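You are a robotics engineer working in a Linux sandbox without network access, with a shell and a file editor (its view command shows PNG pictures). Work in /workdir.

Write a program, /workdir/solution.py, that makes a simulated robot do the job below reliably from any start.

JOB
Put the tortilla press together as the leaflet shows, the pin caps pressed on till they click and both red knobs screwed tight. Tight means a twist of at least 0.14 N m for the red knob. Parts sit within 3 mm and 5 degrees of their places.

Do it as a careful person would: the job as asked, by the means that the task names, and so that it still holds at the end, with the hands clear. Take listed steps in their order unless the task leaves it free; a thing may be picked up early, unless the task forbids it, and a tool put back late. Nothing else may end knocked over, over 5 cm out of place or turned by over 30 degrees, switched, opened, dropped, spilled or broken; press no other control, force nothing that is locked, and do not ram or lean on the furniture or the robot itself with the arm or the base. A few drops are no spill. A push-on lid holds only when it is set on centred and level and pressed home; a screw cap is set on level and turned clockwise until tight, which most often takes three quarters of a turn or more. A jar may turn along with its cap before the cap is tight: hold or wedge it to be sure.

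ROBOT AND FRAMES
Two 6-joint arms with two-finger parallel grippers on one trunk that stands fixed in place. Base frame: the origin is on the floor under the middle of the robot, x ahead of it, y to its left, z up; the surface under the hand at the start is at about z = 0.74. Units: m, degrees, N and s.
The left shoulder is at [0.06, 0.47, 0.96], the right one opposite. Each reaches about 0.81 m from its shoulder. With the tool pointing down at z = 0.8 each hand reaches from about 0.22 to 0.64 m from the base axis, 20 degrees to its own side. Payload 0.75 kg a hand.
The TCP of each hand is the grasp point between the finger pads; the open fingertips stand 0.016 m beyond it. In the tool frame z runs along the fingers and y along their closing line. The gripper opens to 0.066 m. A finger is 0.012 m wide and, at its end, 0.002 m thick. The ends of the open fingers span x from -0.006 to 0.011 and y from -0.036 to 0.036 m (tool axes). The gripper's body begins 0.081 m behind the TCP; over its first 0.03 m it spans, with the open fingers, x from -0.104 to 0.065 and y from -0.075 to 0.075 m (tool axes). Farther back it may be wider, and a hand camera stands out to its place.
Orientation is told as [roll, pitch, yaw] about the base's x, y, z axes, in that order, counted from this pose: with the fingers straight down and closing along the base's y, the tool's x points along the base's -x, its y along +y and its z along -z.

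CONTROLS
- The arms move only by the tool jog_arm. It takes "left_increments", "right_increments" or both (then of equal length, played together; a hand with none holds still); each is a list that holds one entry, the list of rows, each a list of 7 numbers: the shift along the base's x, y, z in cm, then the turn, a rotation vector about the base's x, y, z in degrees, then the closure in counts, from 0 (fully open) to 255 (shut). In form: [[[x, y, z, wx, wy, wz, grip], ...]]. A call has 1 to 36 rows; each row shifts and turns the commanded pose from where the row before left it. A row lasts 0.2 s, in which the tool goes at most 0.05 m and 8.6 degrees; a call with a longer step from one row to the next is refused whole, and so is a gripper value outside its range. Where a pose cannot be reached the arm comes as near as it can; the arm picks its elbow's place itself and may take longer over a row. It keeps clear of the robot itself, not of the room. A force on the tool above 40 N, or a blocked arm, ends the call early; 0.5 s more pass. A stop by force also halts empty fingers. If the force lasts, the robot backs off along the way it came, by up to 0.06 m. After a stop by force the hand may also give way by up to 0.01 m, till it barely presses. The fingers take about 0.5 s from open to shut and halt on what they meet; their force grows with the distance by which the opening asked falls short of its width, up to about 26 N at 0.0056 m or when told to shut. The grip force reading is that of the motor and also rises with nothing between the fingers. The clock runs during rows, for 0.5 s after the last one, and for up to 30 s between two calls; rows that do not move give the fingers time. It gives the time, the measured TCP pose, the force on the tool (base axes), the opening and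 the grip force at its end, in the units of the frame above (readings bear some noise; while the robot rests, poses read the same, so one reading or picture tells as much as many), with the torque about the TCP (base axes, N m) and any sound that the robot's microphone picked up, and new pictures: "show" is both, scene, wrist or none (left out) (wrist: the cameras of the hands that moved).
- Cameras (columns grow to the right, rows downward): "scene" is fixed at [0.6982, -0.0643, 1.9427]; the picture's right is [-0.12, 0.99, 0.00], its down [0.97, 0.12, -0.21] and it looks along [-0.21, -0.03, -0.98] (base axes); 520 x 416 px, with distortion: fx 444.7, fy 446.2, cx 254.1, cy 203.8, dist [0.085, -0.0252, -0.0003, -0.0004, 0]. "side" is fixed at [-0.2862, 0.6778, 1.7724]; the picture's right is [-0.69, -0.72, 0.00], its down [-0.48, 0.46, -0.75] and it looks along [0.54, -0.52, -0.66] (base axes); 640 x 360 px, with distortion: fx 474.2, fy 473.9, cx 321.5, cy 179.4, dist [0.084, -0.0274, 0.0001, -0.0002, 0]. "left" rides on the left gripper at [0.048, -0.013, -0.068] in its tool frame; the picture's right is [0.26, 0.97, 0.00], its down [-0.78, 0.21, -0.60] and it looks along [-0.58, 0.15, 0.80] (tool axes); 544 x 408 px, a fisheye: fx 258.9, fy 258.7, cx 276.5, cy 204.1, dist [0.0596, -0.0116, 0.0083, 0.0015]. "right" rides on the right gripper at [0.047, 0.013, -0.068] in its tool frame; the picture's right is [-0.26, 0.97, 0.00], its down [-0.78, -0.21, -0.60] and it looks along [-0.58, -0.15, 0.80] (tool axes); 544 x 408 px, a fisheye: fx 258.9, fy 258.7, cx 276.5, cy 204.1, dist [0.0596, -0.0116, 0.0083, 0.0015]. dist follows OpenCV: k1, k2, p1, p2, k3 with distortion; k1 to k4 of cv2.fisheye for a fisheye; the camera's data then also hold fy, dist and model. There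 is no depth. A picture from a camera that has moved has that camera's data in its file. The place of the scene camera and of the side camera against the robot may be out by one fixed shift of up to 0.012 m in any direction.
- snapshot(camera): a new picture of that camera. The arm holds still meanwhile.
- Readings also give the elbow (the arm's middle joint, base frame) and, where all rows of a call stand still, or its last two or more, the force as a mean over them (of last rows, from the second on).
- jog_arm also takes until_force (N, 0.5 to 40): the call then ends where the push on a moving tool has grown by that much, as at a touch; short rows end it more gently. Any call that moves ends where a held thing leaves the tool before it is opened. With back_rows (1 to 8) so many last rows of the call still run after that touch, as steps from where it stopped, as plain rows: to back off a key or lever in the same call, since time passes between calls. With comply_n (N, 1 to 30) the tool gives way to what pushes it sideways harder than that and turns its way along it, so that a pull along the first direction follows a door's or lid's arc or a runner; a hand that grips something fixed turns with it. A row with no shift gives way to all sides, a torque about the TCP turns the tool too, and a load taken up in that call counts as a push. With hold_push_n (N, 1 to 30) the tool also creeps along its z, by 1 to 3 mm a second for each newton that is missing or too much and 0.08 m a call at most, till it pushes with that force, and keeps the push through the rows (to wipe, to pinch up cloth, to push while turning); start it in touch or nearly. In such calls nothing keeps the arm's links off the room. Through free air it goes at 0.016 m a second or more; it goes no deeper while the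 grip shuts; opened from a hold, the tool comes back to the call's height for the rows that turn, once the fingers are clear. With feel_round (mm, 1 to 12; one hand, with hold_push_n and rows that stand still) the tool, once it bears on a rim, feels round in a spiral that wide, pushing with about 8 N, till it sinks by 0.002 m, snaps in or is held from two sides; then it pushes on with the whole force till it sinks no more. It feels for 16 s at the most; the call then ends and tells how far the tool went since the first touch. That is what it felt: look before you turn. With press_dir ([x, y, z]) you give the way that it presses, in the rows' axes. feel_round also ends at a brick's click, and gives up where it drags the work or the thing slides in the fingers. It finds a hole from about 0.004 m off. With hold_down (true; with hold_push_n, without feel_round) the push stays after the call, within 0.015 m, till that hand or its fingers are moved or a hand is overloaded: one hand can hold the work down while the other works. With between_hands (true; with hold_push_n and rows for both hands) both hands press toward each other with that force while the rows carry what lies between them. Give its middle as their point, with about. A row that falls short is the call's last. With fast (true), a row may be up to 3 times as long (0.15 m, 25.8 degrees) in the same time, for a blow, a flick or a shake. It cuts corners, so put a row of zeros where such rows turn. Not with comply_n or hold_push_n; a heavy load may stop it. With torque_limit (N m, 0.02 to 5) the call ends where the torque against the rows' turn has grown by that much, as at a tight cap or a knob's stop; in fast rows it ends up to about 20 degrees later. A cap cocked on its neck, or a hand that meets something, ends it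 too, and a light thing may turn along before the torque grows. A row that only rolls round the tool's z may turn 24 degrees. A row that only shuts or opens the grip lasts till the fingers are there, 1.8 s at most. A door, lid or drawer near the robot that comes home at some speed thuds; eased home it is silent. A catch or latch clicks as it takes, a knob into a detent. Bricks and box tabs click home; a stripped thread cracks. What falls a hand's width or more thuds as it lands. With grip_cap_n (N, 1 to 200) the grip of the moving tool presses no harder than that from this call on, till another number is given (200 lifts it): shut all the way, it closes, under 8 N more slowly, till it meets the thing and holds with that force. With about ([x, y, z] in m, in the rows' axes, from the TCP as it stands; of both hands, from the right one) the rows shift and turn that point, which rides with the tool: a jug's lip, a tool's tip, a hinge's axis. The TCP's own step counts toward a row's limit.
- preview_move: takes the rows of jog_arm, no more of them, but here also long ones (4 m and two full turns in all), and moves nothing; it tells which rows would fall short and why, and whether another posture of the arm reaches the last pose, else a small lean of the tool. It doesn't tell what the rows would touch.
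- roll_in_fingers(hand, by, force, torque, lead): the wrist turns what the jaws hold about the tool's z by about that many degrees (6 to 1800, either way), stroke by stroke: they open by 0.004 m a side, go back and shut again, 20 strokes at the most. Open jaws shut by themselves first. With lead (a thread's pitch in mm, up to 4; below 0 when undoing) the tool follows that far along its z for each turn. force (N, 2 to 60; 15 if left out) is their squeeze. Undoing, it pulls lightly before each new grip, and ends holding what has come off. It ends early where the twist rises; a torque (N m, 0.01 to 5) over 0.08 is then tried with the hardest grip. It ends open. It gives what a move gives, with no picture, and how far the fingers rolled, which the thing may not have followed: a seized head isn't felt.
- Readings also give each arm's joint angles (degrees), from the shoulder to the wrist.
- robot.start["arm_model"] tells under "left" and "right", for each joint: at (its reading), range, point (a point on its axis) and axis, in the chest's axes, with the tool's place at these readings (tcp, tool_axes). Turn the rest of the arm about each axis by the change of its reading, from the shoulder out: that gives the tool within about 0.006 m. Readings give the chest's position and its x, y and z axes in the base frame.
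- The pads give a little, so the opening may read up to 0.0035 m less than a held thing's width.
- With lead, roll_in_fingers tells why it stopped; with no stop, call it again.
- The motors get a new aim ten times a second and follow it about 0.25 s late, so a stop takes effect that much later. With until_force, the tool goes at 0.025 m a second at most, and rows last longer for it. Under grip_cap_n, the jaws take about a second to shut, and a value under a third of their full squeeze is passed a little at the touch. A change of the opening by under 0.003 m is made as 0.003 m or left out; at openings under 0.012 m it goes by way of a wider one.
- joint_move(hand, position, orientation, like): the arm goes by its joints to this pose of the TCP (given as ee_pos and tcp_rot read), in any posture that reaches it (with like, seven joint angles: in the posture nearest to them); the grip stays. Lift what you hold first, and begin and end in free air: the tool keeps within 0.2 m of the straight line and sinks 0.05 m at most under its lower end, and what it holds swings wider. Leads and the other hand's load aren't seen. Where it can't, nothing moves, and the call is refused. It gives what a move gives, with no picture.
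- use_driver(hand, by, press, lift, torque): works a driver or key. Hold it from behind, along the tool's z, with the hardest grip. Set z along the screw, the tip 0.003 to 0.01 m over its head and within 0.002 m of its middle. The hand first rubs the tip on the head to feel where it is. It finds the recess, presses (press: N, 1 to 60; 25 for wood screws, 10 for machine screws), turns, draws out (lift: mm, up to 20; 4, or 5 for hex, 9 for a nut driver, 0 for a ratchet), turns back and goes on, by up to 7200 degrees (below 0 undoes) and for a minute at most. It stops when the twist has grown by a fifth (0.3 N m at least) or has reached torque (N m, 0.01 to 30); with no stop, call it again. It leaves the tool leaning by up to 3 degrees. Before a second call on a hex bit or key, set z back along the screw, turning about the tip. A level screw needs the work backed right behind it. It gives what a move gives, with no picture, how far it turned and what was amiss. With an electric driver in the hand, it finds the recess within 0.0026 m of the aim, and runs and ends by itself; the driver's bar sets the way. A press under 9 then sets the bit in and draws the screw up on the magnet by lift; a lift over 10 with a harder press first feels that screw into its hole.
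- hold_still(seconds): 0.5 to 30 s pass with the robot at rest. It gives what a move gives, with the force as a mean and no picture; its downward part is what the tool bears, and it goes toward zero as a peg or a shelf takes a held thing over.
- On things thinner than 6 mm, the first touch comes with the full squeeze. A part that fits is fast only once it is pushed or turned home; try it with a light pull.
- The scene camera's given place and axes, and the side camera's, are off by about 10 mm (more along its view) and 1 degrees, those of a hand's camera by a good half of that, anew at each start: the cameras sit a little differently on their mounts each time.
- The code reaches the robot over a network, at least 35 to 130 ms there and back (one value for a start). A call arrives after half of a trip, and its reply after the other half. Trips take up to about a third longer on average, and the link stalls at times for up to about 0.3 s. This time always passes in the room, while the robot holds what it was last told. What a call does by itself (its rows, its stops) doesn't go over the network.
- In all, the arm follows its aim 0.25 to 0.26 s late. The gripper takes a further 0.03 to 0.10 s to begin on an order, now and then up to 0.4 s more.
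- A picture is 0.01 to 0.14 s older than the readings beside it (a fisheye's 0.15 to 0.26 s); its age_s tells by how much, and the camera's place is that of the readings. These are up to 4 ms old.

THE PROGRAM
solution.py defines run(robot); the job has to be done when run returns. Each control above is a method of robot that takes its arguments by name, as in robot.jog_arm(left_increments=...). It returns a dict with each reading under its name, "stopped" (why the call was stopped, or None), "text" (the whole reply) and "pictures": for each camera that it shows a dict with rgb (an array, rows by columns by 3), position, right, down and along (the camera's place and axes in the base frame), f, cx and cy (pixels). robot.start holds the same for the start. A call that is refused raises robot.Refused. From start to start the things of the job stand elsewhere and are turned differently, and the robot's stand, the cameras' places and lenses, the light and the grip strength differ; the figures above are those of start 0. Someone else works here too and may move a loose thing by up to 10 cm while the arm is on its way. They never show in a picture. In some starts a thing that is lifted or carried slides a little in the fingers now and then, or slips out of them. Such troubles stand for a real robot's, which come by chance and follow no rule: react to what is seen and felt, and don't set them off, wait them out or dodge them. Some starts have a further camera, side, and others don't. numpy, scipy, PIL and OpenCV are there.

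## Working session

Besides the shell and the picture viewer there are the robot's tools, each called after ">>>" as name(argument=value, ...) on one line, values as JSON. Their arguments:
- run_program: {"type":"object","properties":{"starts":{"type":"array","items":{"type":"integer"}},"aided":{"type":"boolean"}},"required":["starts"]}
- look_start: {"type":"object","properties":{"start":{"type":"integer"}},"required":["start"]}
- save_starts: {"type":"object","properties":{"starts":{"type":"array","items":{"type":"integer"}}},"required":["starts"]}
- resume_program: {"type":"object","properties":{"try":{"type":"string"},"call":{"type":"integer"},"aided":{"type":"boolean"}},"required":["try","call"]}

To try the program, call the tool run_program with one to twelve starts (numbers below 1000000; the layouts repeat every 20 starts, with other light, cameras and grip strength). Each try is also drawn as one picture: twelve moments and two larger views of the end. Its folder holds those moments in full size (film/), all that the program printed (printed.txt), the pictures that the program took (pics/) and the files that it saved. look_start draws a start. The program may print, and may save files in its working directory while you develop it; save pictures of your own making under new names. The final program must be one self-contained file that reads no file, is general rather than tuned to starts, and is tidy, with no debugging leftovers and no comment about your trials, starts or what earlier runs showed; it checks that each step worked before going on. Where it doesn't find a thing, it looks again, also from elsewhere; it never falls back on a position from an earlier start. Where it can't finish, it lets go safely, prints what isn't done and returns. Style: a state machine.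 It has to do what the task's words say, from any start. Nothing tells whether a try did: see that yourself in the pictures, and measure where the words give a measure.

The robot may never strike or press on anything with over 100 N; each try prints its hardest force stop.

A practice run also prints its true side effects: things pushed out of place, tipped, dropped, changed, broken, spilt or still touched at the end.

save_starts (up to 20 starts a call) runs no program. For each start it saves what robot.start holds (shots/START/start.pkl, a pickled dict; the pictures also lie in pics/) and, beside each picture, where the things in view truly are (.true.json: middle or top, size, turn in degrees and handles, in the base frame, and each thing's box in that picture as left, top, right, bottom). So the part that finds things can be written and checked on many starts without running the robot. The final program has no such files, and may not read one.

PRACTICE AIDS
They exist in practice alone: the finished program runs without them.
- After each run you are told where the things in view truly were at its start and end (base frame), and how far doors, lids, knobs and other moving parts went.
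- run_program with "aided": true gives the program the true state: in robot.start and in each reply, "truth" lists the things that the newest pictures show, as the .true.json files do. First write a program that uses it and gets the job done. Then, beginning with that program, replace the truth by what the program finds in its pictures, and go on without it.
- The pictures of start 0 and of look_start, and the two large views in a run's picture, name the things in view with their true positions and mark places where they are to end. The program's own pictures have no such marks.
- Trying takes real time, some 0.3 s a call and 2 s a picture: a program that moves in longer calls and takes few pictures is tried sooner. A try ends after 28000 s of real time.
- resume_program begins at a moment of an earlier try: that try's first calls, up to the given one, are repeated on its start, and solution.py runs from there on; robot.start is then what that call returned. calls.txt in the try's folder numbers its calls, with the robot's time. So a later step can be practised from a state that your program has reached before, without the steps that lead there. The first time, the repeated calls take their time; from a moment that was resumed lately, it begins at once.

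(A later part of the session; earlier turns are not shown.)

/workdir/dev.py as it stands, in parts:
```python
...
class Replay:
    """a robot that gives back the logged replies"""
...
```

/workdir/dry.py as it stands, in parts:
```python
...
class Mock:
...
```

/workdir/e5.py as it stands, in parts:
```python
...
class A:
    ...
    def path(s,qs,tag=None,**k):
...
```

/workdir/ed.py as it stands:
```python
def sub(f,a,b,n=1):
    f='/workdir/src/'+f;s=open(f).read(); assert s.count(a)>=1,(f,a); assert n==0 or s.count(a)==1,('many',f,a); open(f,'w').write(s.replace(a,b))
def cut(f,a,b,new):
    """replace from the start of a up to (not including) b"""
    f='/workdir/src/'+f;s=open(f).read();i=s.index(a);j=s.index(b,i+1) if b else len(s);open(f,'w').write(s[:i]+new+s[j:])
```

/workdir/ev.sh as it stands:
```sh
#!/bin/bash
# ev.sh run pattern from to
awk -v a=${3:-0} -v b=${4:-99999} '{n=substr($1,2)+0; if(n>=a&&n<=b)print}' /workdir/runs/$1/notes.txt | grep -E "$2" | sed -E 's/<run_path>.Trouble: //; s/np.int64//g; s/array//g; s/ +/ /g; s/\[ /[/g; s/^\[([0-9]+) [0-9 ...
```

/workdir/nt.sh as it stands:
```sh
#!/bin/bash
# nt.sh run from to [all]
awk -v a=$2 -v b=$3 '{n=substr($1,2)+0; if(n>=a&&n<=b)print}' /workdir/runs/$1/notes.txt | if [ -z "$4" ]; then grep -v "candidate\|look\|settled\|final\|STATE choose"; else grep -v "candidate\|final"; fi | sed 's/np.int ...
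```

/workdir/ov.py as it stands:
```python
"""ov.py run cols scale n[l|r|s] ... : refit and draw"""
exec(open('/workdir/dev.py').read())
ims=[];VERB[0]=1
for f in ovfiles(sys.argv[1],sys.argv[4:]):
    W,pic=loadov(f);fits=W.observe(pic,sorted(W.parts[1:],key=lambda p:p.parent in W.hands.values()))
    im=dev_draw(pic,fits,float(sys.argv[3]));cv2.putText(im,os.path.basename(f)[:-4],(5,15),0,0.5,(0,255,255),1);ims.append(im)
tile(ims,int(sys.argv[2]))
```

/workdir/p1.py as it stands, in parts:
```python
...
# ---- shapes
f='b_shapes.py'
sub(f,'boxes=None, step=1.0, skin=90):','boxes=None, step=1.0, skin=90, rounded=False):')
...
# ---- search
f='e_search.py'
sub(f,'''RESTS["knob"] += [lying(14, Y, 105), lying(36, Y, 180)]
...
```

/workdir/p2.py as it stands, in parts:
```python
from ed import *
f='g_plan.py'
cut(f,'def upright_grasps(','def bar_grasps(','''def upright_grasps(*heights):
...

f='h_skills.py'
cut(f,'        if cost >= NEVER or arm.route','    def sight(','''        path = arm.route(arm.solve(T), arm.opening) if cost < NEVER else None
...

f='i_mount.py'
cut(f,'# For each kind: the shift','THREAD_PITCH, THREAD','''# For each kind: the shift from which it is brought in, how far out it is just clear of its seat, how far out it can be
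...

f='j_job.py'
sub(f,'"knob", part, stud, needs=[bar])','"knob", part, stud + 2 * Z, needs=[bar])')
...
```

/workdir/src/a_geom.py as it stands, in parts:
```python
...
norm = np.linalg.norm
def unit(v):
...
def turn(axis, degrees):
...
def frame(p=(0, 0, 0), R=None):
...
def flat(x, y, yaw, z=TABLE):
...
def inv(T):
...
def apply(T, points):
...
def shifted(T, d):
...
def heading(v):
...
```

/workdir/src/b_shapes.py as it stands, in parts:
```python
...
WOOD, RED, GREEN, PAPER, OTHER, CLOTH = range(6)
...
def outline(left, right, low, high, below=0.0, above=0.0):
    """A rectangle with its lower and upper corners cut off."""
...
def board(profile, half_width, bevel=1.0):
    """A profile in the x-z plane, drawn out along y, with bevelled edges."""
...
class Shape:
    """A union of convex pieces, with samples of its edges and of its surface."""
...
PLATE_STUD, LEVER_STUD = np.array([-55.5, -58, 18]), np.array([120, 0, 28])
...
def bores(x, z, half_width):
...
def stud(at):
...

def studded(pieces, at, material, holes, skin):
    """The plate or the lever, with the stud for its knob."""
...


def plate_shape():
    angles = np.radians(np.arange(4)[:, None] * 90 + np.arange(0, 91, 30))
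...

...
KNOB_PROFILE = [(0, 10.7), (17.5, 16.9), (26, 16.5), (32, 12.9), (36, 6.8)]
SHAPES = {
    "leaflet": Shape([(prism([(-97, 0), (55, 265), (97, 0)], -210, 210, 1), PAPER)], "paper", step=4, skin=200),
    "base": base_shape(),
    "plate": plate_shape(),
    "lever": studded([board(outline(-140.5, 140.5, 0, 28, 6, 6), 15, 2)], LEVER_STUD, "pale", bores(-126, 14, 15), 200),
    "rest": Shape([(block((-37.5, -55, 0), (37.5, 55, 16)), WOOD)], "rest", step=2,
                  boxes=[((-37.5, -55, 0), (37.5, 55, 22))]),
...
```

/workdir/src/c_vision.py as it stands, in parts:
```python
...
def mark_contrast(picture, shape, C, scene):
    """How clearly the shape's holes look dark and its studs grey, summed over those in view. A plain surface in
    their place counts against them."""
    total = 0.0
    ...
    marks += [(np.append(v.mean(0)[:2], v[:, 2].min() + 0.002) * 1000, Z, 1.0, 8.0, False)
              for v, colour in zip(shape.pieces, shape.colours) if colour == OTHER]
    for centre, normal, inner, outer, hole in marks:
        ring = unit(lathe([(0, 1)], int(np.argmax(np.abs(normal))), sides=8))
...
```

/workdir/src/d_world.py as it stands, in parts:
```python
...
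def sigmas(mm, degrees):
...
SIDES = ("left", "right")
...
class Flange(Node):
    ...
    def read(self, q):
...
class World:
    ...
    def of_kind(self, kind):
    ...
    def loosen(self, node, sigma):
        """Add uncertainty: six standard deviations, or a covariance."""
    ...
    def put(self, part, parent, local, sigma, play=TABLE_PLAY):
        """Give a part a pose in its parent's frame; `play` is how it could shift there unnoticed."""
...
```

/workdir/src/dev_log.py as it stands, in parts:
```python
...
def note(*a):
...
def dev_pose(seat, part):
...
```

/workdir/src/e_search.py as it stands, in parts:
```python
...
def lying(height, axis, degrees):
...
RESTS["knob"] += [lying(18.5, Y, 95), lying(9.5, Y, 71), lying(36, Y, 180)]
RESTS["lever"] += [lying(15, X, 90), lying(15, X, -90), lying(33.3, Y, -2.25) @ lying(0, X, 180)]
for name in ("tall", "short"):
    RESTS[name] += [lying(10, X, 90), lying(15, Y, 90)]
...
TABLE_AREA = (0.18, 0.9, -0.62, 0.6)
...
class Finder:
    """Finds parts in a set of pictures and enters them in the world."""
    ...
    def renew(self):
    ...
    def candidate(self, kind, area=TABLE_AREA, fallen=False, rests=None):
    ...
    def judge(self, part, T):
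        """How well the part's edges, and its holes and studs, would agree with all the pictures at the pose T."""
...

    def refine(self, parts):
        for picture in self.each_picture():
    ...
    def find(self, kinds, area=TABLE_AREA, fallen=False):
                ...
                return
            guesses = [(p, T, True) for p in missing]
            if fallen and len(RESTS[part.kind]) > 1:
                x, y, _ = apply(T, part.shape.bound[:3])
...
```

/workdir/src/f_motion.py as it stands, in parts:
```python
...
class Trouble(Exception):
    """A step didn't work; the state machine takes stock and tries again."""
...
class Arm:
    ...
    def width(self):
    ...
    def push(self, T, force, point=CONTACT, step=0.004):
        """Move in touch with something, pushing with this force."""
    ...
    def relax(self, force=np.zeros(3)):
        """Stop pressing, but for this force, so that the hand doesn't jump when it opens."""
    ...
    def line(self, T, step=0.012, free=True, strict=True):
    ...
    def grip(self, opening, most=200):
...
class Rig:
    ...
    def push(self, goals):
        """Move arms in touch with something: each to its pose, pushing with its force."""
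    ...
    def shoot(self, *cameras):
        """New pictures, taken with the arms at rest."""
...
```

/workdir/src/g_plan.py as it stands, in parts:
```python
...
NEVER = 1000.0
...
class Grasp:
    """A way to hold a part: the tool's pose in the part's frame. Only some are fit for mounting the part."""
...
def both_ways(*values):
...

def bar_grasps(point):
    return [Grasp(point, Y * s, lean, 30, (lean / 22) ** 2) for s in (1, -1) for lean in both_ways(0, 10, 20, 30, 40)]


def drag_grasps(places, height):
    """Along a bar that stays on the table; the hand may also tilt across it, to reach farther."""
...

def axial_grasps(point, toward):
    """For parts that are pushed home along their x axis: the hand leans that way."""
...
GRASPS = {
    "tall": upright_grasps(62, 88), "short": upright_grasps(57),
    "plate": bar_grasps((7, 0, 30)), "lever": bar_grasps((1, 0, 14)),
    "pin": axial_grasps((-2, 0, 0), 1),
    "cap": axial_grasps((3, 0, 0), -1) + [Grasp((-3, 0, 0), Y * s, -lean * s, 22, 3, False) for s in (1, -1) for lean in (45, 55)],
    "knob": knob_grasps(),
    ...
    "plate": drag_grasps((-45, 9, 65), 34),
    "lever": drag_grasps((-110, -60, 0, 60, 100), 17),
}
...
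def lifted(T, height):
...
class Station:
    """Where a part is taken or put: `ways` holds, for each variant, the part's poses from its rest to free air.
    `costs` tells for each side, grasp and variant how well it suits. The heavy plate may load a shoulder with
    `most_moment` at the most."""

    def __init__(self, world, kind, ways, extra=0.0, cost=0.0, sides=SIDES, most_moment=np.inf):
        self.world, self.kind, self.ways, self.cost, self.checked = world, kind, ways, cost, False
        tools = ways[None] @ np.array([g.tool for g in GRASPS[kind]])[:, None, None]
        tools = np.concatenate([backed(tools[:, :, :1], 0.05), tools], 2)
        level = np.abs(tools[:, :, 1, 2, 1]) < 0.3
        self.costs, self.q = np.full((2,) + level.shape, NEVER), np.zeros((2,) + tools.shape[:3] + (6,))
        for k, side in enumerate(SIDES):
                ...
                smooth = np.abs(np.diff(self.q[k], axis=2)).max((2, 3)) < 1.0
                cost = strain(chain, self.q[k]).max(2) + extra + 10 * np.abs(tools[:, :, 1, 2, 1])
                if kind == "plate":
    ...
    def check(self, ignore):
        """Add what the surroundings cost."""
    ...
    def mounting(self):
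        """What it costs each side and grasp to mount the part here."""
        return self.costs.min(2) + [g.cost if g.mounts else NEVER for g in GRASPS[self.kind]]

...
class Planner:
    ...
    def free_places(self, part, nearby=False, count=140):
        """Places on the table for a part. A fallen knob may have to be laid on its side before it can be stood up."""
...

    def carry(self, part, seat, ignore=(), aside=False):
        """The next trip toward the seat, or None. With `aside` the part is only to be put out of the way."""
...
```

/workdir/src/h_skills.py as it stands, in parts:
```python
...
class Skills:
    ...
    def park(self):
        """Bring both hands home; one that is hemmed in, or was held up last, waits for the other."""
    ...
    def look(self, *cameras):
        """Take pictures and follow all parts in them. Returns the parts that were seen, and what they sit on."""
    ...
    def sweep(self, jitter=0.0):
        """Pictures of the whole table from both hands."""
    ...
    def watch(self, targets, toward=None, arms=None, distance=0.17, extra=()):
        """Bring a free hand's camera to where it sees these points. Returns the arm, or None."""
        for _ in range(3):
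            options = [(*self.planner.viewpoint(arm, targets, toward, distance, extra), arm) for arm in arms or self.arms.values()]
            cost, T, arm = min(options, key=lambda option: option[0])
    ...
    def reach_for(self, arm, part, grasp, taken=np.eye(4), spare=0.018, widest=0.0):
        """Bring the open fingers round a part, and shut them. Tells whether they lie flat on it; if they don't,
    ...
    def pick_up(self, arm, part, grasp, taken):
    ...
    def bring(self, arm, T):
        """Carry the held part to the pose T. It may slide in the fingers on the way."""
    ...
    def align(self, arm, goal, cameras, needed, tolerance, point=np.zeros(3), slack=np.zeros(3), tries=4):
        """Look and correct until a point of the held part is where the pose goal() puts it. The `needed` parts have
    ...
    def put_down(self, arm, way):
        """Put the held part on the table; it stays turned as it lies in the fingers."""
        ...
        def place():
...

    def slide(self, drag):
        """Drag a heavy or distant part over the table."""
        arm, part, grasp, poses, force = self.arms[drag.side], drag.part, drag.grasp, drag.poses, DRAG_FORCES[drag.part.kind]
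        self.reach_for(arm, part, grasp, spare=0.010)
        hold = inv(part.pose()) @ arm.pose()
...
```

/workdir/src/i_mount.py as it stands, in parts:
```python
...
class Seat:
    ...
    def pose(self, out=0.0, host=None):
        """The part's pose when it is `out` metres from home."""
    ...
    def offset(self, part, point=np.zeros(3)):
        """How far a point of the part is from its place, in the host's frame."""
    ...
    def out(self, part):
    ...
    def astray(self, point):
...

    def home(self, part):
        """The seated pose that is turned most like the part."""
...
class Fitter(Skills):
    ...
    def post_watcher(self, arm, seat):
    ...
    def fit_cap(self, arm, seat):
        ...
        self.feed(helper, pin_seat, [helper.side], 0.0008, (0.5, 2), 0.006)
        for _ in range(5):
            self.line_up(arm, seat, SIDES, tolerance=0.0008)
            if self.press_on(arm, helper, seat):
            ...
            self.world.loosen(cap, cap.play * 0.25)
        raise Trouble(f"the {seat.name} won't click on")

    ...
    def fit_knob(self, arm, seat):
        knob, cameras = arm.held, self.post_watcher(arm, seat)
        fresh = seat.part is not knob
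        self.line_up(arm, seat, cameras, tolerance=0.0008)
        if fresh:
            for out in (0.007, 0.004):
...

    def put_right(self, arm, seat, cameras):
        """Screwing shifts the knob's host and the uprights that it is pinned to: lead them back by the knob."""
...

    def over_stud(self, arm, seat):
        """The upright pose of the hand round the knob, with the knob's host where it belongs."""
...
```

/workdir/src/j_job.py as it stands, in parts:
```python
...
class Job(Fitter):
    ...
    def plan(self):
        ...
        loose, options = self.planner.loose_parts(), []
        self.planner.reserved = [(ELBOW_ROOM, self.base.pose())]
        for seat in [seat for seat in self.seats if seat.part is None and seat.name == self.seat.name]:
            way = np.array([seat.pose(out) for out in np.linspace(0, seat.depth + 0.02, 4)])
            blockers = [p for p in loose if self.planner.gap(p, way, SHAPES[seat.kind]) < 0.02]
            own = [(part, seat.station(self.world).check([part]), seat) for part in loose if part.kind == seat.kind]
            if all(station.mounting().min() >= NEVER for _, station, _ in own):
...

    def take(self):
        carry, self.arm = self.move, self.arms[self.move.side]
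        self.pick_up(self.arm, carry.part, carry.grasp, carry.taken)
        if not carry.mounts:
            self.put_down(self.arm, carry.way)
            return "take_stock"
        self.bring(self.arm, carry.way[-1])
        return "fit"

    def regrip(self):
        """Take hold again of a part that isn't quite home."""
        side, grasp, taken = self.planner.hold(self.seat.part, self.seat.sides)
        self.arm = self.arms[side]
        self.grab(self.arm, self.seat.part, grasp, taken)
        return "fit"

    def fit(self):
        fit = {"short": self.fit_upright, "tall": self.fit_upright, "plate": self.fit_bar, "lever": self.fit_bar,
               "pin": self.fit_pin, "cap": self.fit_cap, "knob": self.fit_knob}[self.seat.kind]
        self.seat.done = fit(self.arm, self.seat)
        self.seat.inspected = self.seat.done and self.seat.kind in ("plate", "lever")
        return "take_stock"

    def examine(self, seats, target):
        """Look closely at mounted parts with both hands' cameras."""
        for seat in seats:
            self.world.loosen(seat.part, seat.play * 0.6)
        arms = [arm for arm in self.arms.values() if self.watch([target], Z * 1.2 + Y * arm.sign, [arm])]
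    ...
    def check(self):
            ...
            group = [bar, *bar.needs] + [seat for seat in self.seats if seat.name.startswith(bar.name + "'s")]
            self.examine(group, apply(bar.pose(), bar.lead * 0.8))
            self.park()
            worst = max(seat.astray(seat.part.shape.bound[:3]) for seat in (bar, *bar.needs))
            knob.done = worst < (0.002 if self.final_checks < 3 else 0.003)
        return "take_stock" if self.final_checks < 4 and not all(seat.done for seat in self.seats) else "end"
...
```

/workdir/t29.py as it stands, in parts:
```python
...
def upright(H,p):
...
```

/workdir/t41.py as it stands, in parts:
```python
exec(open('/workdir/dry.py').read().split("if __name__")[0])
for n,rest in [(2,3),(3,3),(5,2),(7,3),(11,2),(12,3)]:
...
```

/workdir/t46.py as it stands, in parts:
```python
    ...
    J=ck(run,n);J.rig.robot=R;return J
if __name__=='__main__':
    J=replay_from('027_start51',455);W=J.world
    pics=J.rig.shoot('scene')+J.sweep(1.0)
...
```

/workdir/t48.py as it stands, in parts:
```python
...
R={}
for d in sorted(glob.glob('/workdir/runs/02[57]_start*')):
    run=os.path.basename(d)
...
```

```bash
cd /workdir && export OMP_NUM_THREADS=1 && python3 - <<'E'
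exec(open('ed.py').read())
sub('e_search.py','''RESTS["lever"] += [lying(15, X, 90), lying(15, X, -90), lying(33.3, Y, -2.25) @ lying(0, X, 180)]
''','')
cut('b_shapes.py','def studded(','def plate_shape','''def studded(pieces, at, material, holes, skin, T=np.eye(4)):
    """The plate or the lever, with the stud for its knob."""
    pieces = [(apply(T, v), WOOD) for v in pieces] + [(apply(T, stud(at)), OTHER)]
    holes = [(apply(T, centre), T[:3, :3] @ normal, *more) for centre, normal, *more in holes]
    return Shape(pieces, material, holes, step=1.5, skin=skin, boxes=[(v.min(0), v.max(0)) for v, _ in pieces])


def lever_shape(quarters):
    """The lever as it lies when it has rolled by so many quarter turns; its origin stays on the table."""
    T = frame(Z * (14, 15, 19.3, 15)[quarters], turn(Y, -2.25 * (quarters == 2)) @ turn(X, 90 * quarters)) @ frame(-14 * Z)
    return studded([board(outline(-140.5, 140.5, 0, 28, 6, 6), 15, 2)], LEVER_STUD, "pale", bores(-126, 14, 15), 200, T)


''')
sub('b_shapes.py','''    "lever": studded([board(outline(-140.5, 140.5, 0, 28, 6, 6), 15, 2)], LEVER_STUD, "pale", bores(-126, 14, 15), 200),
''','''    "lever": LEVERS[0],
''')
sub('b_shapes.py','SHAPES = {\n','LEVERS = [lever_shape(quarters) for quarters in range(4)]\nSHAPES = {\n')
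sub('c_vision.py','''if colour == OTHER]
    for centre, normal, inner''','''if colour == OTHER and v[:, 2].min() > 0.015]
    for centre, normal, inner''')
sub('c_vision.py','''summed over those in view. A plain surface in
    their place counts against them."""''','''summed over those in view. A cap's closed end
    in the place of its hole counts against it."""''')
sub('e_search.py','''            guesses = [(p, T, True) for p in missing]
''','''            if fallen and part.kind == "lever":
                T = self.tell_roll(part, T)
            guesses = [(p, T, True) for p in missing]
''')
sub('e_search.py','''    def refine(self, parts):''','''    def tell_roll(self, lever, T):
        """Give a fallen lever the shape that suits the side it lies on. Returns its pose."""
        def score(option):
            lever.shape, pose = option
            note("roll", LEVERS.index(lever.shape), "%.0f" % (self.judge(lever, pose) @ (1, 40)))  #D
            return self.judge(lever, pose) @ (1, 40)

        lever.shape, T = max(itertools.product(LEVERS, (T, T @ frame(R=turn(Z, 180)))), key=score)
        return T

    def refine(self, parts):''')
E
cat > t49.py <<'E'
exec(open('/workdir/t46.py').read().split("if __name__")[0])
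def scores(F,L):
    L.known=False;F.renew();T=F.candidate('lever',TABLE_AREA,True)[0];o=[]
    for S in LEVERS:
        L.shape=S;o.append(max(F.judge(L,P)@(1,40) for P in (T,T@frame(R=turn(Z,180)))))
    return np.array(o).round(0)
J=replay_from('027_start51',455);W=J.world
print('51',scores(Finder(W,J.rig.shoot('scene')+J.sweep(1.0)),W.of_kind('lever')[0]))
for d in sorted(glob.glob('/workdir/runs/02[57]_start*')):
    run=os.path.basename(d);J=Job(Replay(run));keep=[];orig=Finder.calibrate
    def cal(s,b):keep.append(s);orig(s,b)
    Finder.calibrate=cal;J.survey();Finder.calibrate=orig
    print(run,scores(keep[0],J.world.of_kind('lever')[0]),flush=True)
E
time python3 t49.py 2>&1 | cut -c1-200
```

```text
51 [408. 298. 451. 293.]
025_start41 [522. 368. 455. 376.]
025_start42 [476. 290. 396. 293.]
025_start43 [542. 379. 461. 378.]
025_start46 [479. 357. 425. 372.]
025_start47 [338. 236. 251. 251.]
025_start50 [477. 361. 393. 361.]
025_start54 [363. 274. 290. 286.]
025_start55 [386. 254. 316. 259.]
025_start57 [482. 368. 436. 375.]
025_start58 [458. 335. 359. 339.]
027_start40 [395. 283. 357. 288.]
027_start44 [486. 356. 438. 361.]
027_start45 [548. 381. 472. 395.]
027_start48 [510. 376. 469. 387.]
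027_start49 [460. 353. 405. 356.]
027_start51 [527. 359. 449. 381.]
027_start52 [507. 290. 398. 281.]
027_start53 [342. 207. 324. 208.]
027_start56 [473. 304. 411. 308.]
027_start59 [536. 376. 446. 375.]
real	4m44.864s
user	4m41.908s
sys	0m1.304s
```

```bash
cd /workdir && export OMP_NUM_THREADS=1 && python3 - <<'E'
exec(open('ed.py').read())
sub('e_search.py','''            note("roll", LEVERS.index(lever.shape), "%.0f" % (self.judge(lever, pose) @ (1, 40)))  #D
''','')
sub('e_search.py','''key=score)
        return T
''','''key=score)
        note("roll", LEVERS.index(lever.shape))  #D
        return T
''')
# planner
sub('g_plan.py','''def bar_grasps(point):
    return [Grasp(point, Y * s, lean, 30, (lean / 22) ** 2) for s in (1, -1) for lean in both_ways(0, 10, 20, 30, 40)]
''','''def bar_grasps(point, mounts=True):
    return [Grasp(point, Y * s, lean, 30, (lean / 22) ** 2 + 3 * (not mounts), mounts)
            for s in (1, -1) for lean in both_ways(0, 10, 20, 30, 40)]
''')
cut('g_plan.py','def drag_grasps(','def axial_grasps','''def drag_grasps(places, height, tilts=(0, 10, 20)):
    """Along a bar that stays on the table; the hand may also tilt across it, to reach farther."""
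    return [Grasp((x, 0, height + 4 * (abs(tilt) > 20)), Y * s, lean, 31 + abs(tilt) / 7, (lean / 25) ** 2 + abs(tilt) / 4, False, tilt)
            for x in places for s in (1, -1) for lean in both_ways(0, 20, 40) for tilt in both_ways(*tilts)]


''')
sub('g_plan.py','"lever": bar_grasps((1, 0, 14)),','"lever": bar_grasps((1, 0, 14)) + bar_grasps((1, 0, 22), False),')
sub('g_plan.py','drag_grasps((-110, -60, 0, 60, 100), 17)','drag_grasps((-110, -60, 0, 60, 100), 17, (0, 10, 20, 29))')
sub('g_plan.py','''`most_moment` at the most."""

    def __init__(self, world, kind, ways, extra=0.0, cost=0.0, sides=SIDES, most_moment=np.inf):
        self.world, self.kind, self.ways, self.cost, self.checked = world, kind, ways, cost, False
''','''`most_moment` at the most. The fingers close about level, unless the part is to be `tipped` over."""

    def __init__(self, world, kind, ways, extra=0.0, cost=0.0, sides=SIDES, most_moment=np.inf, tipped=False):
        self.world, self.kind, self.ways, self.cost, self.tipped, self.checked = world, kind, ways, cost, tipped, False
''')
sub('g_plan.py','''        level = np.abs(tools[:, :, 1, 2, 1]) < 0.3
''','''        slant = np.abs(tools[:, :, 1, 2, 1]) * (not tipped)
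        level = slant < 0.3
''')
sub('g_plan.py','+ extra + 10 * np.abs(tools[:, :, 1, 2, 1])','+ extra + 10 * slant')
sub('g_plan.py','[g.cost if g.mounts else NEVER for g in GRASPS[self.kind]]','[g.cost if g.mounts or self.tipped else NEVER for g in GRASPS[self.kind]]')
sub('g_plan.py','''    def carry(self, part, seat,''','''    def tipping(self, lever):
        """Where a lever that lies on a wrong side can be set on a long edge, rolled toward the right side."""
        places, quarters = sorted(self.free_places(lever), key=lambda p: p.cost)[:60], LEVERS.index(lever.shape)
        rolls = [lying(23, X, degrees) @ frame(-Z * 0.0145) for degrees in (-57, 57)[quarters == 3:1 + (quarters > 1)]]
        ways = np.array([place.ways[0] @ roll for place in places for roll in rolls])
        return Station(self.world, "lever", ways, np.repeat([p.cost for p in places], len(rolls)), tipped=True).check([lever])

    def carry(self, part, seat,''')
# skills
sub('h_skills.py','''    def slide(self, drag):''','''    def tip_over(self, arm, way):
        """Set the held lever on a long edge, rolled so far that it falls on its next side as the hand draws off."""
        lever = arm.held
        self.bring(arm, way[-1])
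        self.align(arm, lambda: lifted(way[0], 0.006), [arm.side], [], 0.002, tries=2)
        arm.push(lifted(way[0], -0.005) @ inv(lever.local), -Z * 2)
        arm.held, lever.known, lever.parent = None, False, None
        arm.relax()
        arm.grip(arm.width() + 0.006)
        arm.line(shifted(arm.pose(), unit(arm.pose()[:3, 2] * (-1, -1, -0.5)) * 0.035), 0.005, free=False, strict=False)
        arm.line(lifted(arm.pose(), 0.06), strict=False)

    def slide(self, drag):''')
sub('h_skills.py','self.reach_for(arm, part, grasp, spare=0.010)','self.reach_for(arm, part, grasp, spare=0.010, widest=grasp.width)')
# job
sub('j_job.py','''        self.planner.reserved = [(ELBOW_ROOM, self.base.pose())]
        for seat in''','''        self.planner.reserved = [(ELBOW_ROOM, self.base.pose())]
        for part in loose:
            if part.kind == self.seat.kind and part.shape in LEVERS[1:]:
                return self.start_moving([(part, self.planner.tipping(part), self.seat)])
        for seat in''')
cut('j_job.py','    def take(self):','    def regrip','''    def take(self):
        carry, self.arm = self.move, self.arms[self.move.side]
        if carry.part.kind == "cap" and carry.part.certainty < 0.3:
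            return "peer"
        self.pick_up(self.arm, carry.part, carry.grasp, carry.taken)
        if not carry.mounts:
            self.put_down(self.arm, carry.way)
        elif carry.part.shape in LEVERS[1:]:
            self.tip_over(self.arm, carry.way)
        else:
            self.bring(self.arm, carry.way[-1])
            return "fit"
        return "take_stock"

    def peer(self):
        """Only a cap's end faces tell which is the open one: look at them."""
        cap = self.move.part
        for side in (1, -1, 1):
            arm = self.watch([cap.pose()[:3, 3]], cap.pose()[:3, 0] * side + Z * 0.6, distance=0.13)
            self.look(arm.side if arm else "scene")
            note("peer", cap.certainty)  #D
            if cap.certainty >= 0.3:
                break
        cap.certainty = max(cap.certainty, 0.3)
        return "take_stock"

''')
sub('j_job.py','''            self.examine(group, apply(bar.pose(), bar.lead * 0.8))
            self.park()
            worst = max(seat.astray(seat.part.shape.bound[:3]) for seat in (bar, *bar.needs))
''','''            self.examine(group, apply(bar.pose(), bar.lead * 0.8))
            self.park()
            worst = max(knob.host_risen(), *(seat.astray(seat.part.shape.bound[:3]) for seat in (bar, *bar.needs)))
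''')
# mount
sub('i_mount.py','''    def home(self, part):''','''    def host_risen(self):
        """How far the plate or lever that this seat is on stands above its place here."""
        return self.needs[0].offset(self.host, self.local[:3, 3])[2]

    def home(self, part):''')
sub('i_mount.py','''        for _ in range(5):
            self.line_up(arm, seat, SIDES, tolerance=0.0008)''','''        for _ in range(3):
            self.line_up(arm, seat, SIDES, tolerance=0.0008)''')
sub('i_mount.py','''        raise Trouble(f"the {seat.name} won't click on")''','''        cap.certainty = 0.0
        raise Trouble(f"the {seat.name} won't click on")''')
sub('i_mount.py','''        knob, cameras = arm.held, self.post_watcher(arm, seat)
        fresh = seat.part is not knob
''','''        knob, cameras = arm.held, self.post_watcher(arm, seat)
        fresh = seat.part is not knob
        self.allow_rise(seat.needs[0])
''')
cut('i_mount.py','    def put_right(','    def over_stud','''    def allow_rise(self, bar):
        """The lever's free end may ride up onto the short uprights."""
        if bar.kind == "lever":
            self.world.loosen(bar.part, about(bar.lead, 0, sigmas(0, (0.3, 0.6, 0))))

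    def put_right(self, arm, seat, cameras):
        """Screwing shifts the knob's host and the uprights that it is pinned to: lead them back by the knob.
        A lever that has ridden up is rocked down between the short uprights."""
        bar, inward, across = seat.needs[0], seat.needs[0].needs[0].inward(), self.base.pose()[:3, 1]
        arm.relax()
        arm.grip(0.0, most=8)
        for force in (0.5, 1.5, 2.5, 3.5, 4.5):
            for part in self.world.parts:
                if part.parent is self.base:
                    self.world.loosen(part, part.play * 0.3)
            self.world.loosen(self.base, sigmas((1, 1, 0), (0, 0, 0.3)))
            self.allow_rise(bar)
            self.look(*cameras)
            slid, risen = np.mean([upright.out(upright.part) for upright in bar.needs]), seat.host_risen()
            way = -self.base.pose()[:3, :3] @ bar.offset(bar.part, seat.local[:3, 3]) * (1, 1, risen > 0.0016)
            way += inward * np.clip(slid, 0.0003, 0.0015)
            note("put right %.1f" % force, way * 1000, "slid %.1f risen %.1f" % (slid * 1000, risen * 1000), dev_pose(bar, bar.part), self.base.pose()[:2, 3] * 1000)  #D
            if norm(way) < 0.0011:
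                return
            T = shifted(arm.pose(), way)
            for side in (1, -1) if risen > 0.0016 else ():
                arm.push(T, across * side * (1 + 0.3 * force) - Z * (1 + force))
            arm.push(T, unit(way) * force)

''')
E
grep -n "def about" -A10 src/*.py; python3 build.py
cat > t50.py <<'E'
__name__='x';exec(open('/workdir/dry.py').read())
class D2(Dry):
    def survey(s):
        r=super().survey();L=s.world.of_kind('lever')[0];L.shape=LEVERS[s.q]
        if s.far:L.local=flat(0.70,0.29,77)
        return r
    def tip_over(s,arm,way):
        L=arm.held;super().tip_over(arm,way);a=way[0][:3,2]@np.cross(Z,way[0][:3,0])
        L.shape=LEVERS[(LEVERS.index(L.shape)+(1 if a<0 else -1))%4];s.world.put(L,None,flat(*way[0][:2,3],heading(way[0][:3,0])),sigmas(1,1));s.trace.append('(TIP->%d at %.2f %.2f)'%(LEVERS.index(L.shape),*way[0][:2,3]))
for n,q,far in ((11,2,1),(3,1,0),(5,3,0),(12,2,0)):
    t=time.time();R=Mock(n);J=D2(R);J.n=n;J.q=q;J.far=far;J.trace=[];J.run();print(n,' '.join(x for x in J.trace if x[:1]=='(' or x in ('peer','recov')),time.time()-t)
E
python3 t50.py 2>&1 | cut -c1-420 | uniq | head -30
```

```text
src/d_world.py:11:def about(point, origin, sigma):
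src/d_world.py-12-    """Covariance at a frame's origin of shifts, and of turns about another point."""
src/d_world.py-13-    A = np.block([[np.eye(3), cross_matrix(point - origin)], [np.zeros((3, 3)), np.eye(3)]]) * sigma
src/d_world.py-14-    return A @ A.T
src/d_world.py-15-
src/d_world.py-16-
src/d_world.py-17-SIDES = ("left", "right")
src/d_world.py-18-STATES = 6 * 26
src/d_world.py-19-JOINT_OFFSETS = np.radians([1.0, 0.6, 0.7, 2.8, 2.0, 3.0])
src/d_world.py-20-HAND_PLAY = sigmas(0.5, 0.2)
src/d_world.py-21-TABLE_PLAY = sigmas((5, 5, 0.05), (0.05, 0.05, 5))
2942 lines
The press is put together.
11 (tall l*) (DRAG base r) (short r) (short r) (tall l) (tall l*) (tall r) (DRAG plate r) (plate r) (pin l) (cap r) peer (cap r) peer (cap r) (DRAG lever l) (lever l) (TIP->3 at 0.45 0.49) (lever l) (TIP->0 at 0.51 0.47) (lever l) (pin l) (cap r) (knob l) (knob r) 22.335758924484253
The press is put together.
3 (short r*) (knob l*) (tall l*) (tall l*) (DRAG base r) (short r) (short r) (tall l) (tall l) (plate r) (pin l) (cap r) peer (cap r) peer (cap r) (DRAG lever l) (lever l) (TIP->0 at 0.61 0.53) (lever l) (pin l) (cap r) (knob l) (knob r) 23.16791844367981
The press is put together.
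5 (DRAG base r) (short r) (short r) (tall r) (tall l*) (tall l) (plate r) (pin l) (cap r) peer (cap r) peer (cap r) (lever l) (TIP->0 at 0.39 0.46) (lever l) (pin l) (cap r) (knob r*) (knob l) (knob r*) (knob r) 17.583467721939087
The press is put together.
12 (DRAG base r) (short r) (short r) (tall l) (tall l*) (tall r) (plate r) (pin l) (cap r) peer (cap r) (lever l) (TIP->3 at 0.34 0.36) (lever l) (TIP->0 at 0.43 0.48) (lever l) (pin l) (cap r) peer (cap r) (knob l) (knob r*) (knob r) 18.70554542541504
```

```bash
cd /workdir && sed -n '449,454p' runs/027_start51/calls.txt | cut -c1-100; ls runs/027_start51/ck | tail -22 | head -6; ls runs/027_start56/ck | tail -8; printf "027_start51 451\n" > resume.txt; W=120 ./ev.sh 027_start56 "STATE" 790 1000
```

```text
449 740.7 s jog_arm
450 742.3 s jog_arm
451 744.6 s jog_arm
452 749.0 s jog_arm
453 749.9 s joint_move
454 750.8 s joint_move
0430.pkl
0433.pkl
0437.pkl
0440.pkl
0451.pkl
0455.pkl
0601.pkl
0604.pkl
0616.pkl
0799.pkl
0802.pkl
0811.pkl
0966.pkl
0969.pkl
799 == STATE take_stock
802 == STATE plan
802 == STATE take
811 == STATE fit
966 == STATE take_stock
969 == STATE check
```

>>> resume_program(try="027_start51", call=451)

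```text
start 51: the program ran to its end; ended at 999 s after 121 calls; force stops 0; side effects: none; picture: runs/028_start51/film.png
truly, at the start (base frame, m): press base middle [0.475, -0.109, 0.756], turned 2.0 degrees; short upright middle [0.373, -0.506, 0.781], turned -86.0 degrees; tall upright middle [0.483, 0.083, 0.795], turned 31.0 degrees; short upright middle [0.437, -0.373, 0.781], turned -1.0 degrees; tall upright middle [0.64, 0.019, 0.795], turned 32.0 degrees; pressing plate middle [0.607, -0.43, 0.763], turned -82.0 degrees; press lever middle [0.612, 0.305, 0.759], turned 78.0 degrees; hinge pin middle [0.368, 0.202, 0.761], turned -81.0 degrees; hinge pin middle [0.377, 0.146, 0.761], turned -81.0 degrees; red knob middle [0.517, -0.258, 0.758], turned -22.0 degrees; red knob middle [0.461, 0.241, 0.758], turned -95.0 degrees; pin cap middle [0.309, -0.285, 0.751], turned -126.0 degrees; pin cap middle [0.335, -0.423, 0.751], turned -65.0 degrees; pin rest middle [0.375, 0.174, 0.751], turned -81.0 degrees
truly, at the end (base frame, m): press base middle [0.37, 0.0, 0.756], turned -1.0 degrees; short upright middle [0.261, 0.029, 0.781], turned -2.0 degrees; tall upright middle [0.481, 0.024, 0.795], turned 177.0 degrees; short upright middle [0.26, -0.024, 0.781], turned 178.0 degrees; tall upright middle [0.48, -0.028, 0.795], turned -1.0 degrees; pressing plate middle [0.352, 0.0, 0.795], turned 178.0 degrees; press lever middle [0.57, 0.301, 0.756], turned 101.0 degrees; hinge pin middle [0.261, 0.005, 0.804], turned 178.0 degrees; hinge pin middle [0.377, 0.146, 0.761], turned -81.0 degrees; red knob middle [0.517, -0.258, 0.758], turned -22.0 degrees; red knob middle [0.461, 0.241, 0.758], turned -95.0 degrees; pin cap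 middle [0.26, -0.042, 0.804], turned 178.0 degrees; pin cap middle [0.335, -0.423, 0.751], turned -65.0 degrees; pin rest middle [0.375, 0.174, 0.751], turned -81.0 degrees
Setback: the lever isn't where it was.
Setback: the lever isn't where it was.
Setback: the lever lies the other way round.
Setback: the lever isn't where it was.
Setback: the lever isn't where it was.
Not done: lever, lever's pin, lever's cap, plate's knob, lever's knob.
```

```bash
cd /workdir && W=190 ./nt.sh 028_start51 451 600 all | grep -v "take_stock\|look scene\|STATE recover\|settled" | head -70
```

```text
[451 745] resumed 744.6 744.6
[451 745] drift [([-0.002, -0.004, 0.008, -0.001, 0.008, -0.001]), ([0.01 , 0.017, 0.015, 0.007, -0.019, 0.004])]
[455 751] == STATE search
[455 751] missing ['lever']
[468 775] roll 2
[471 783] == STATE plan
[471 783] carry lever cost 1011.3 direct 1011.3 ((1), (31)) []
[471 783] drag options lever 25 25 739
[471 783] drag 31.8 lever left [0.06 0. 0.021] [0.58 0.303] []
[471 783] == STATE drag
[473 790] look left base:0.80/12/0.8 lever:0.92/197/1.6 knob:1.00/10/0.7
[475 792] look left lever:0.94/220/1.6
[479 797] gripped lever 37.7 force 26.2
[484 808] look left !lever:0.50/184/2.9
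[485 809] look left !lever:0.51/182/3.2
[485 809] TROUBLE <run_path>.Trouble: the lever isn't where it was ['run', 'drag', 'slide', 'sight']
[487 813] == STATE search
[487 813] missing ['lever']
[500 840] roll 3
[503 850] == STATE plan
[503 850] carry lever cost 11.3 direct 11.3 ((0), (32)) []
[503 850] == STATE take
[505 857] look left rest:0.96/40/0.9 knob:0.91/44/0.9 !lever:0.53/215/5.4
[506 858] look left rest:0.98/39/0.8 knob:0.88/44/0.6 !lever:0.54/214/5.1
[506 858] TROUBLE <run_path>.Trouble: the lever isn't where it was ['run', 'take', 'pick_up', 'grab', 'reach_for', 'sight']
[508 863] == STATE search
[508 863] missing ['lever']
[521 889] roll 3
[524 898] == STATE plan
[524 898] carry lever cost 11.6 direct 11.6 ((0), (31)) []
[524 898] == STATE take
[526 904] look left rest:0.96/23/1.3 knob:0.86/30/3.0 knob:1.00/17/1.2 lever:0.55/207/3.4
[526 904] TROUBLE <run_path>.Trouble: the lever lies the other way round ['run', 'take', 'pick_up', 'grab', 'reach_for', 'target']
[528 908] == STATE plan
[528 908] carry lever cost 12.0 direct 12.0 ((0), (21)) []
[528 908] == STATE take
[530 914] look left rest:1.00/24/0.9 knob:0.87/43/2.0 knob:1.00/14/1.0 lever:0.56/182/2.9
[532 916] look left knob:0.73/26/0.7 knob:1.00/16/0.5 !lever:0.52/175/0.9
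[533 917] look left knob:0.68/26/0.5 knob:1.00/16/0.1 !lever:0.53/174/1.1
[533 917] TROUBLE <run_path>.Trouble: the lever isn't where it was ['run', 'take', 'pick_up', 'grab', 'reach_for', 'sight']
[535 922] == STATE search
[535 922] missing ['lever']
[548 946] roll 1
[551 953] == STATE plan
[551 953] carry lever cost 11.7 direct 11.7 ((0), (23)) []
[551 953] == STATE take
[553 960] look left rest:1.00/35/1.3 knob:0.95/45/1.2 !lever:0.50/221/3.0
[554 961] look left rest:1.00/35/0.7 knob:0.93/45/0.8 !lever:0.50/220/3.2
[554 961] TROUBLE <run_path>.Trouble: the lever isn't where it was ['run', 'take', 'pick_up', 'grab', 'reach_for', 'sight']
[556 966] == STATE search
[556 966] missing ['lever']
[569 990] roll 3
[572 999] == STATE give_up
```

```bash
cd /workdir && ls && ls src && wc -l src/*.py solution.py && ls -d */ | head -50
```

```text
a7.py
a7b.py
a7c.py
a8.py
a9.py
build.py
crop.py
dev.py
dry.py
e1.py
e2.py
e3.py
e4.py
e5.py
e6.py
e7.py
ed.py
ev.sh
ex_base.py
ex_log.py
fk.py
fk2.py
jl.py
kin.py
lay.py
layouts.json
mock0.py
mont.py
nt.sh
ov.py
p1.py
p2.py
pics
resume.txt
resume_knob.py
runs
shots
solution.py
src
src_old7
src_old8
src_old9
start0
t1.py
t10.py
t11.py
t12.py
t13.py
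t14.py
t15.py
t16.py
t17.py
t18.py
t19.py
t2.py
t20.py
t21.py
t22.py
t23.py
t24.py
t25.py
t26.py
t27.py
t28.py
t29.py
t3.py
t30.py
t31.py
t32.py
t33.py
t34.py
t35.py
t36.py
t37.py
t38.py
t39.py
t4.py
t40.py
t41.py
t42.py
t43.py
t44.py
t45.py
t46.py
t47.py
t48.py
t49.py
t5.py
t50.py
t6.py
t7.py
t8.py
t9.py
tp1.py
tp2.py
tr.sh
v
vis0.py
z1.py
a_geom.py
b_shapes.py
c_vision.py
d_world.py
dev_log.py
e_search.py
f_motion.py
g_plan.py
h_skills.py
i_mount.py
j_job.py
   178 src/a_geom.py
   222 src/b_shapes.py
   271 src/c_vision.py
   297 src/d_world.py
    90 src/dev_log.py
   239 src/e_search.py
   337 src/f_motion.py
   344 src/g_plan.py
   234 src/h_skills.py
   411 src/i_mount.py
   319 src/j_job.py
  2942 solution.py
  5884 total
pics/
runs/
shots/
src/
src_old7/
src_old8/
src_old9/
start0/
v/
```

```bash
cd /workdir && export OMP_NUM_THREADS=1 && python3 ov.py 028_start51 2 1.4 484l 505l 530l 553l; W=200 ./nt.sh 028_start51 440 600 | tail -80
```

```text
[451 745] resumed 744.6 744.6
[451 745] drift [([-0.002, -0.004, 0.008, -0.001, 0.008, -0.001]), ([0.01 , 0.017, 0.015, 0.007, -0.019, 0.004])]
[451 745] == STATE take_stock
[455 751] == STATE search
[455 751] missing ['lever']
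[468 775] roll 2
[468 775] == STATE take_stock
[471 783] == STATE plan
[471 783] carry lever cost 1011.3 direct 1011.3 ((1), (31)) []
[471 783] drag options lever 25 25 739
[471 783] drag 31.8 lever left [0.06 0. 0.021] [0.58 0.303] []
[471 783] == STATE drag
[479 797] gripped lever 37.7 force 26.2
[485 809] TROUBLE <run_path>.Trouble: the lever isn't where it was ['run', 'drag', 'slide', 'sight']
[485 809] == STATE recover
[485 809] == STATE take_stock
[487 813] == STATE search
[487 813] missing ['lever']
[500 840] roll 3
[500 840] == STATE take_stock
[503 850] == STATE plan
[503 850] carry lever cost 11.3 direct 11.3 ((0), (32)) []
[503 850] == STATE take
[506 858] TROUBLE <run_path>.Trouble: the lever isn't where it was ['run', 'take', 'pick_up', 'grab', 'reach_for', 'sight']
[506 858] == STATE recover
[506 858] == STATE take_stock
[508 863] == STATE search
[508 863] missing ['lever']
[521 889] roll 3
[521 889] == STATE take_stock
[524 898] == STATE plan
[524 898] carry lever cost 11.6 direct 11.6 ((0), (31)) []
[524 898] == STATE take
[526 904] TROUBLE <run_path>.Trouble: the lever lies the other way round ['run', 'take', 'pick_up', 'grab', 'reach_for', 'target']
[526 904] == STATE recover
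[526 904] == STATE take_stock
[528 908] == STATE plan
[528 908] carry lever cost 12.0 direct 12.0 ((0), (21)) []
[528 908] == STATE take
[533 917] TROUBLE <run_path>.Trouble: the lever isn't where it was ['run', 'take', 'pick_up', 'grab', 'reach_for', 'sight']
[533 917] == STATE recover
[533 917] == STATE take_stock
[535 922] == STATE search
[535 922] missing ['lever']
[548 946] roll 1
[548 946] == STATE take_stock
[551 953] == STATE plan
[551 953] carry lever cost 11.7 direct 11.7 ((0), (23)) []
[551 953] == STATE take
[554 961] TROUBLE <run_path>.Trouble: the lever isn't where it was ['run', 'take', 'pick_up', 'grab', 'reach_for', 'sight']
[554 961] == STATE recover
[554 961] == STATE take_stock
[556 966] == STATE search
[556 966] missing ['lever']
[569 990] roll 3
[569 990] == STATE take_stock
[572 999] == STATE give_up
```

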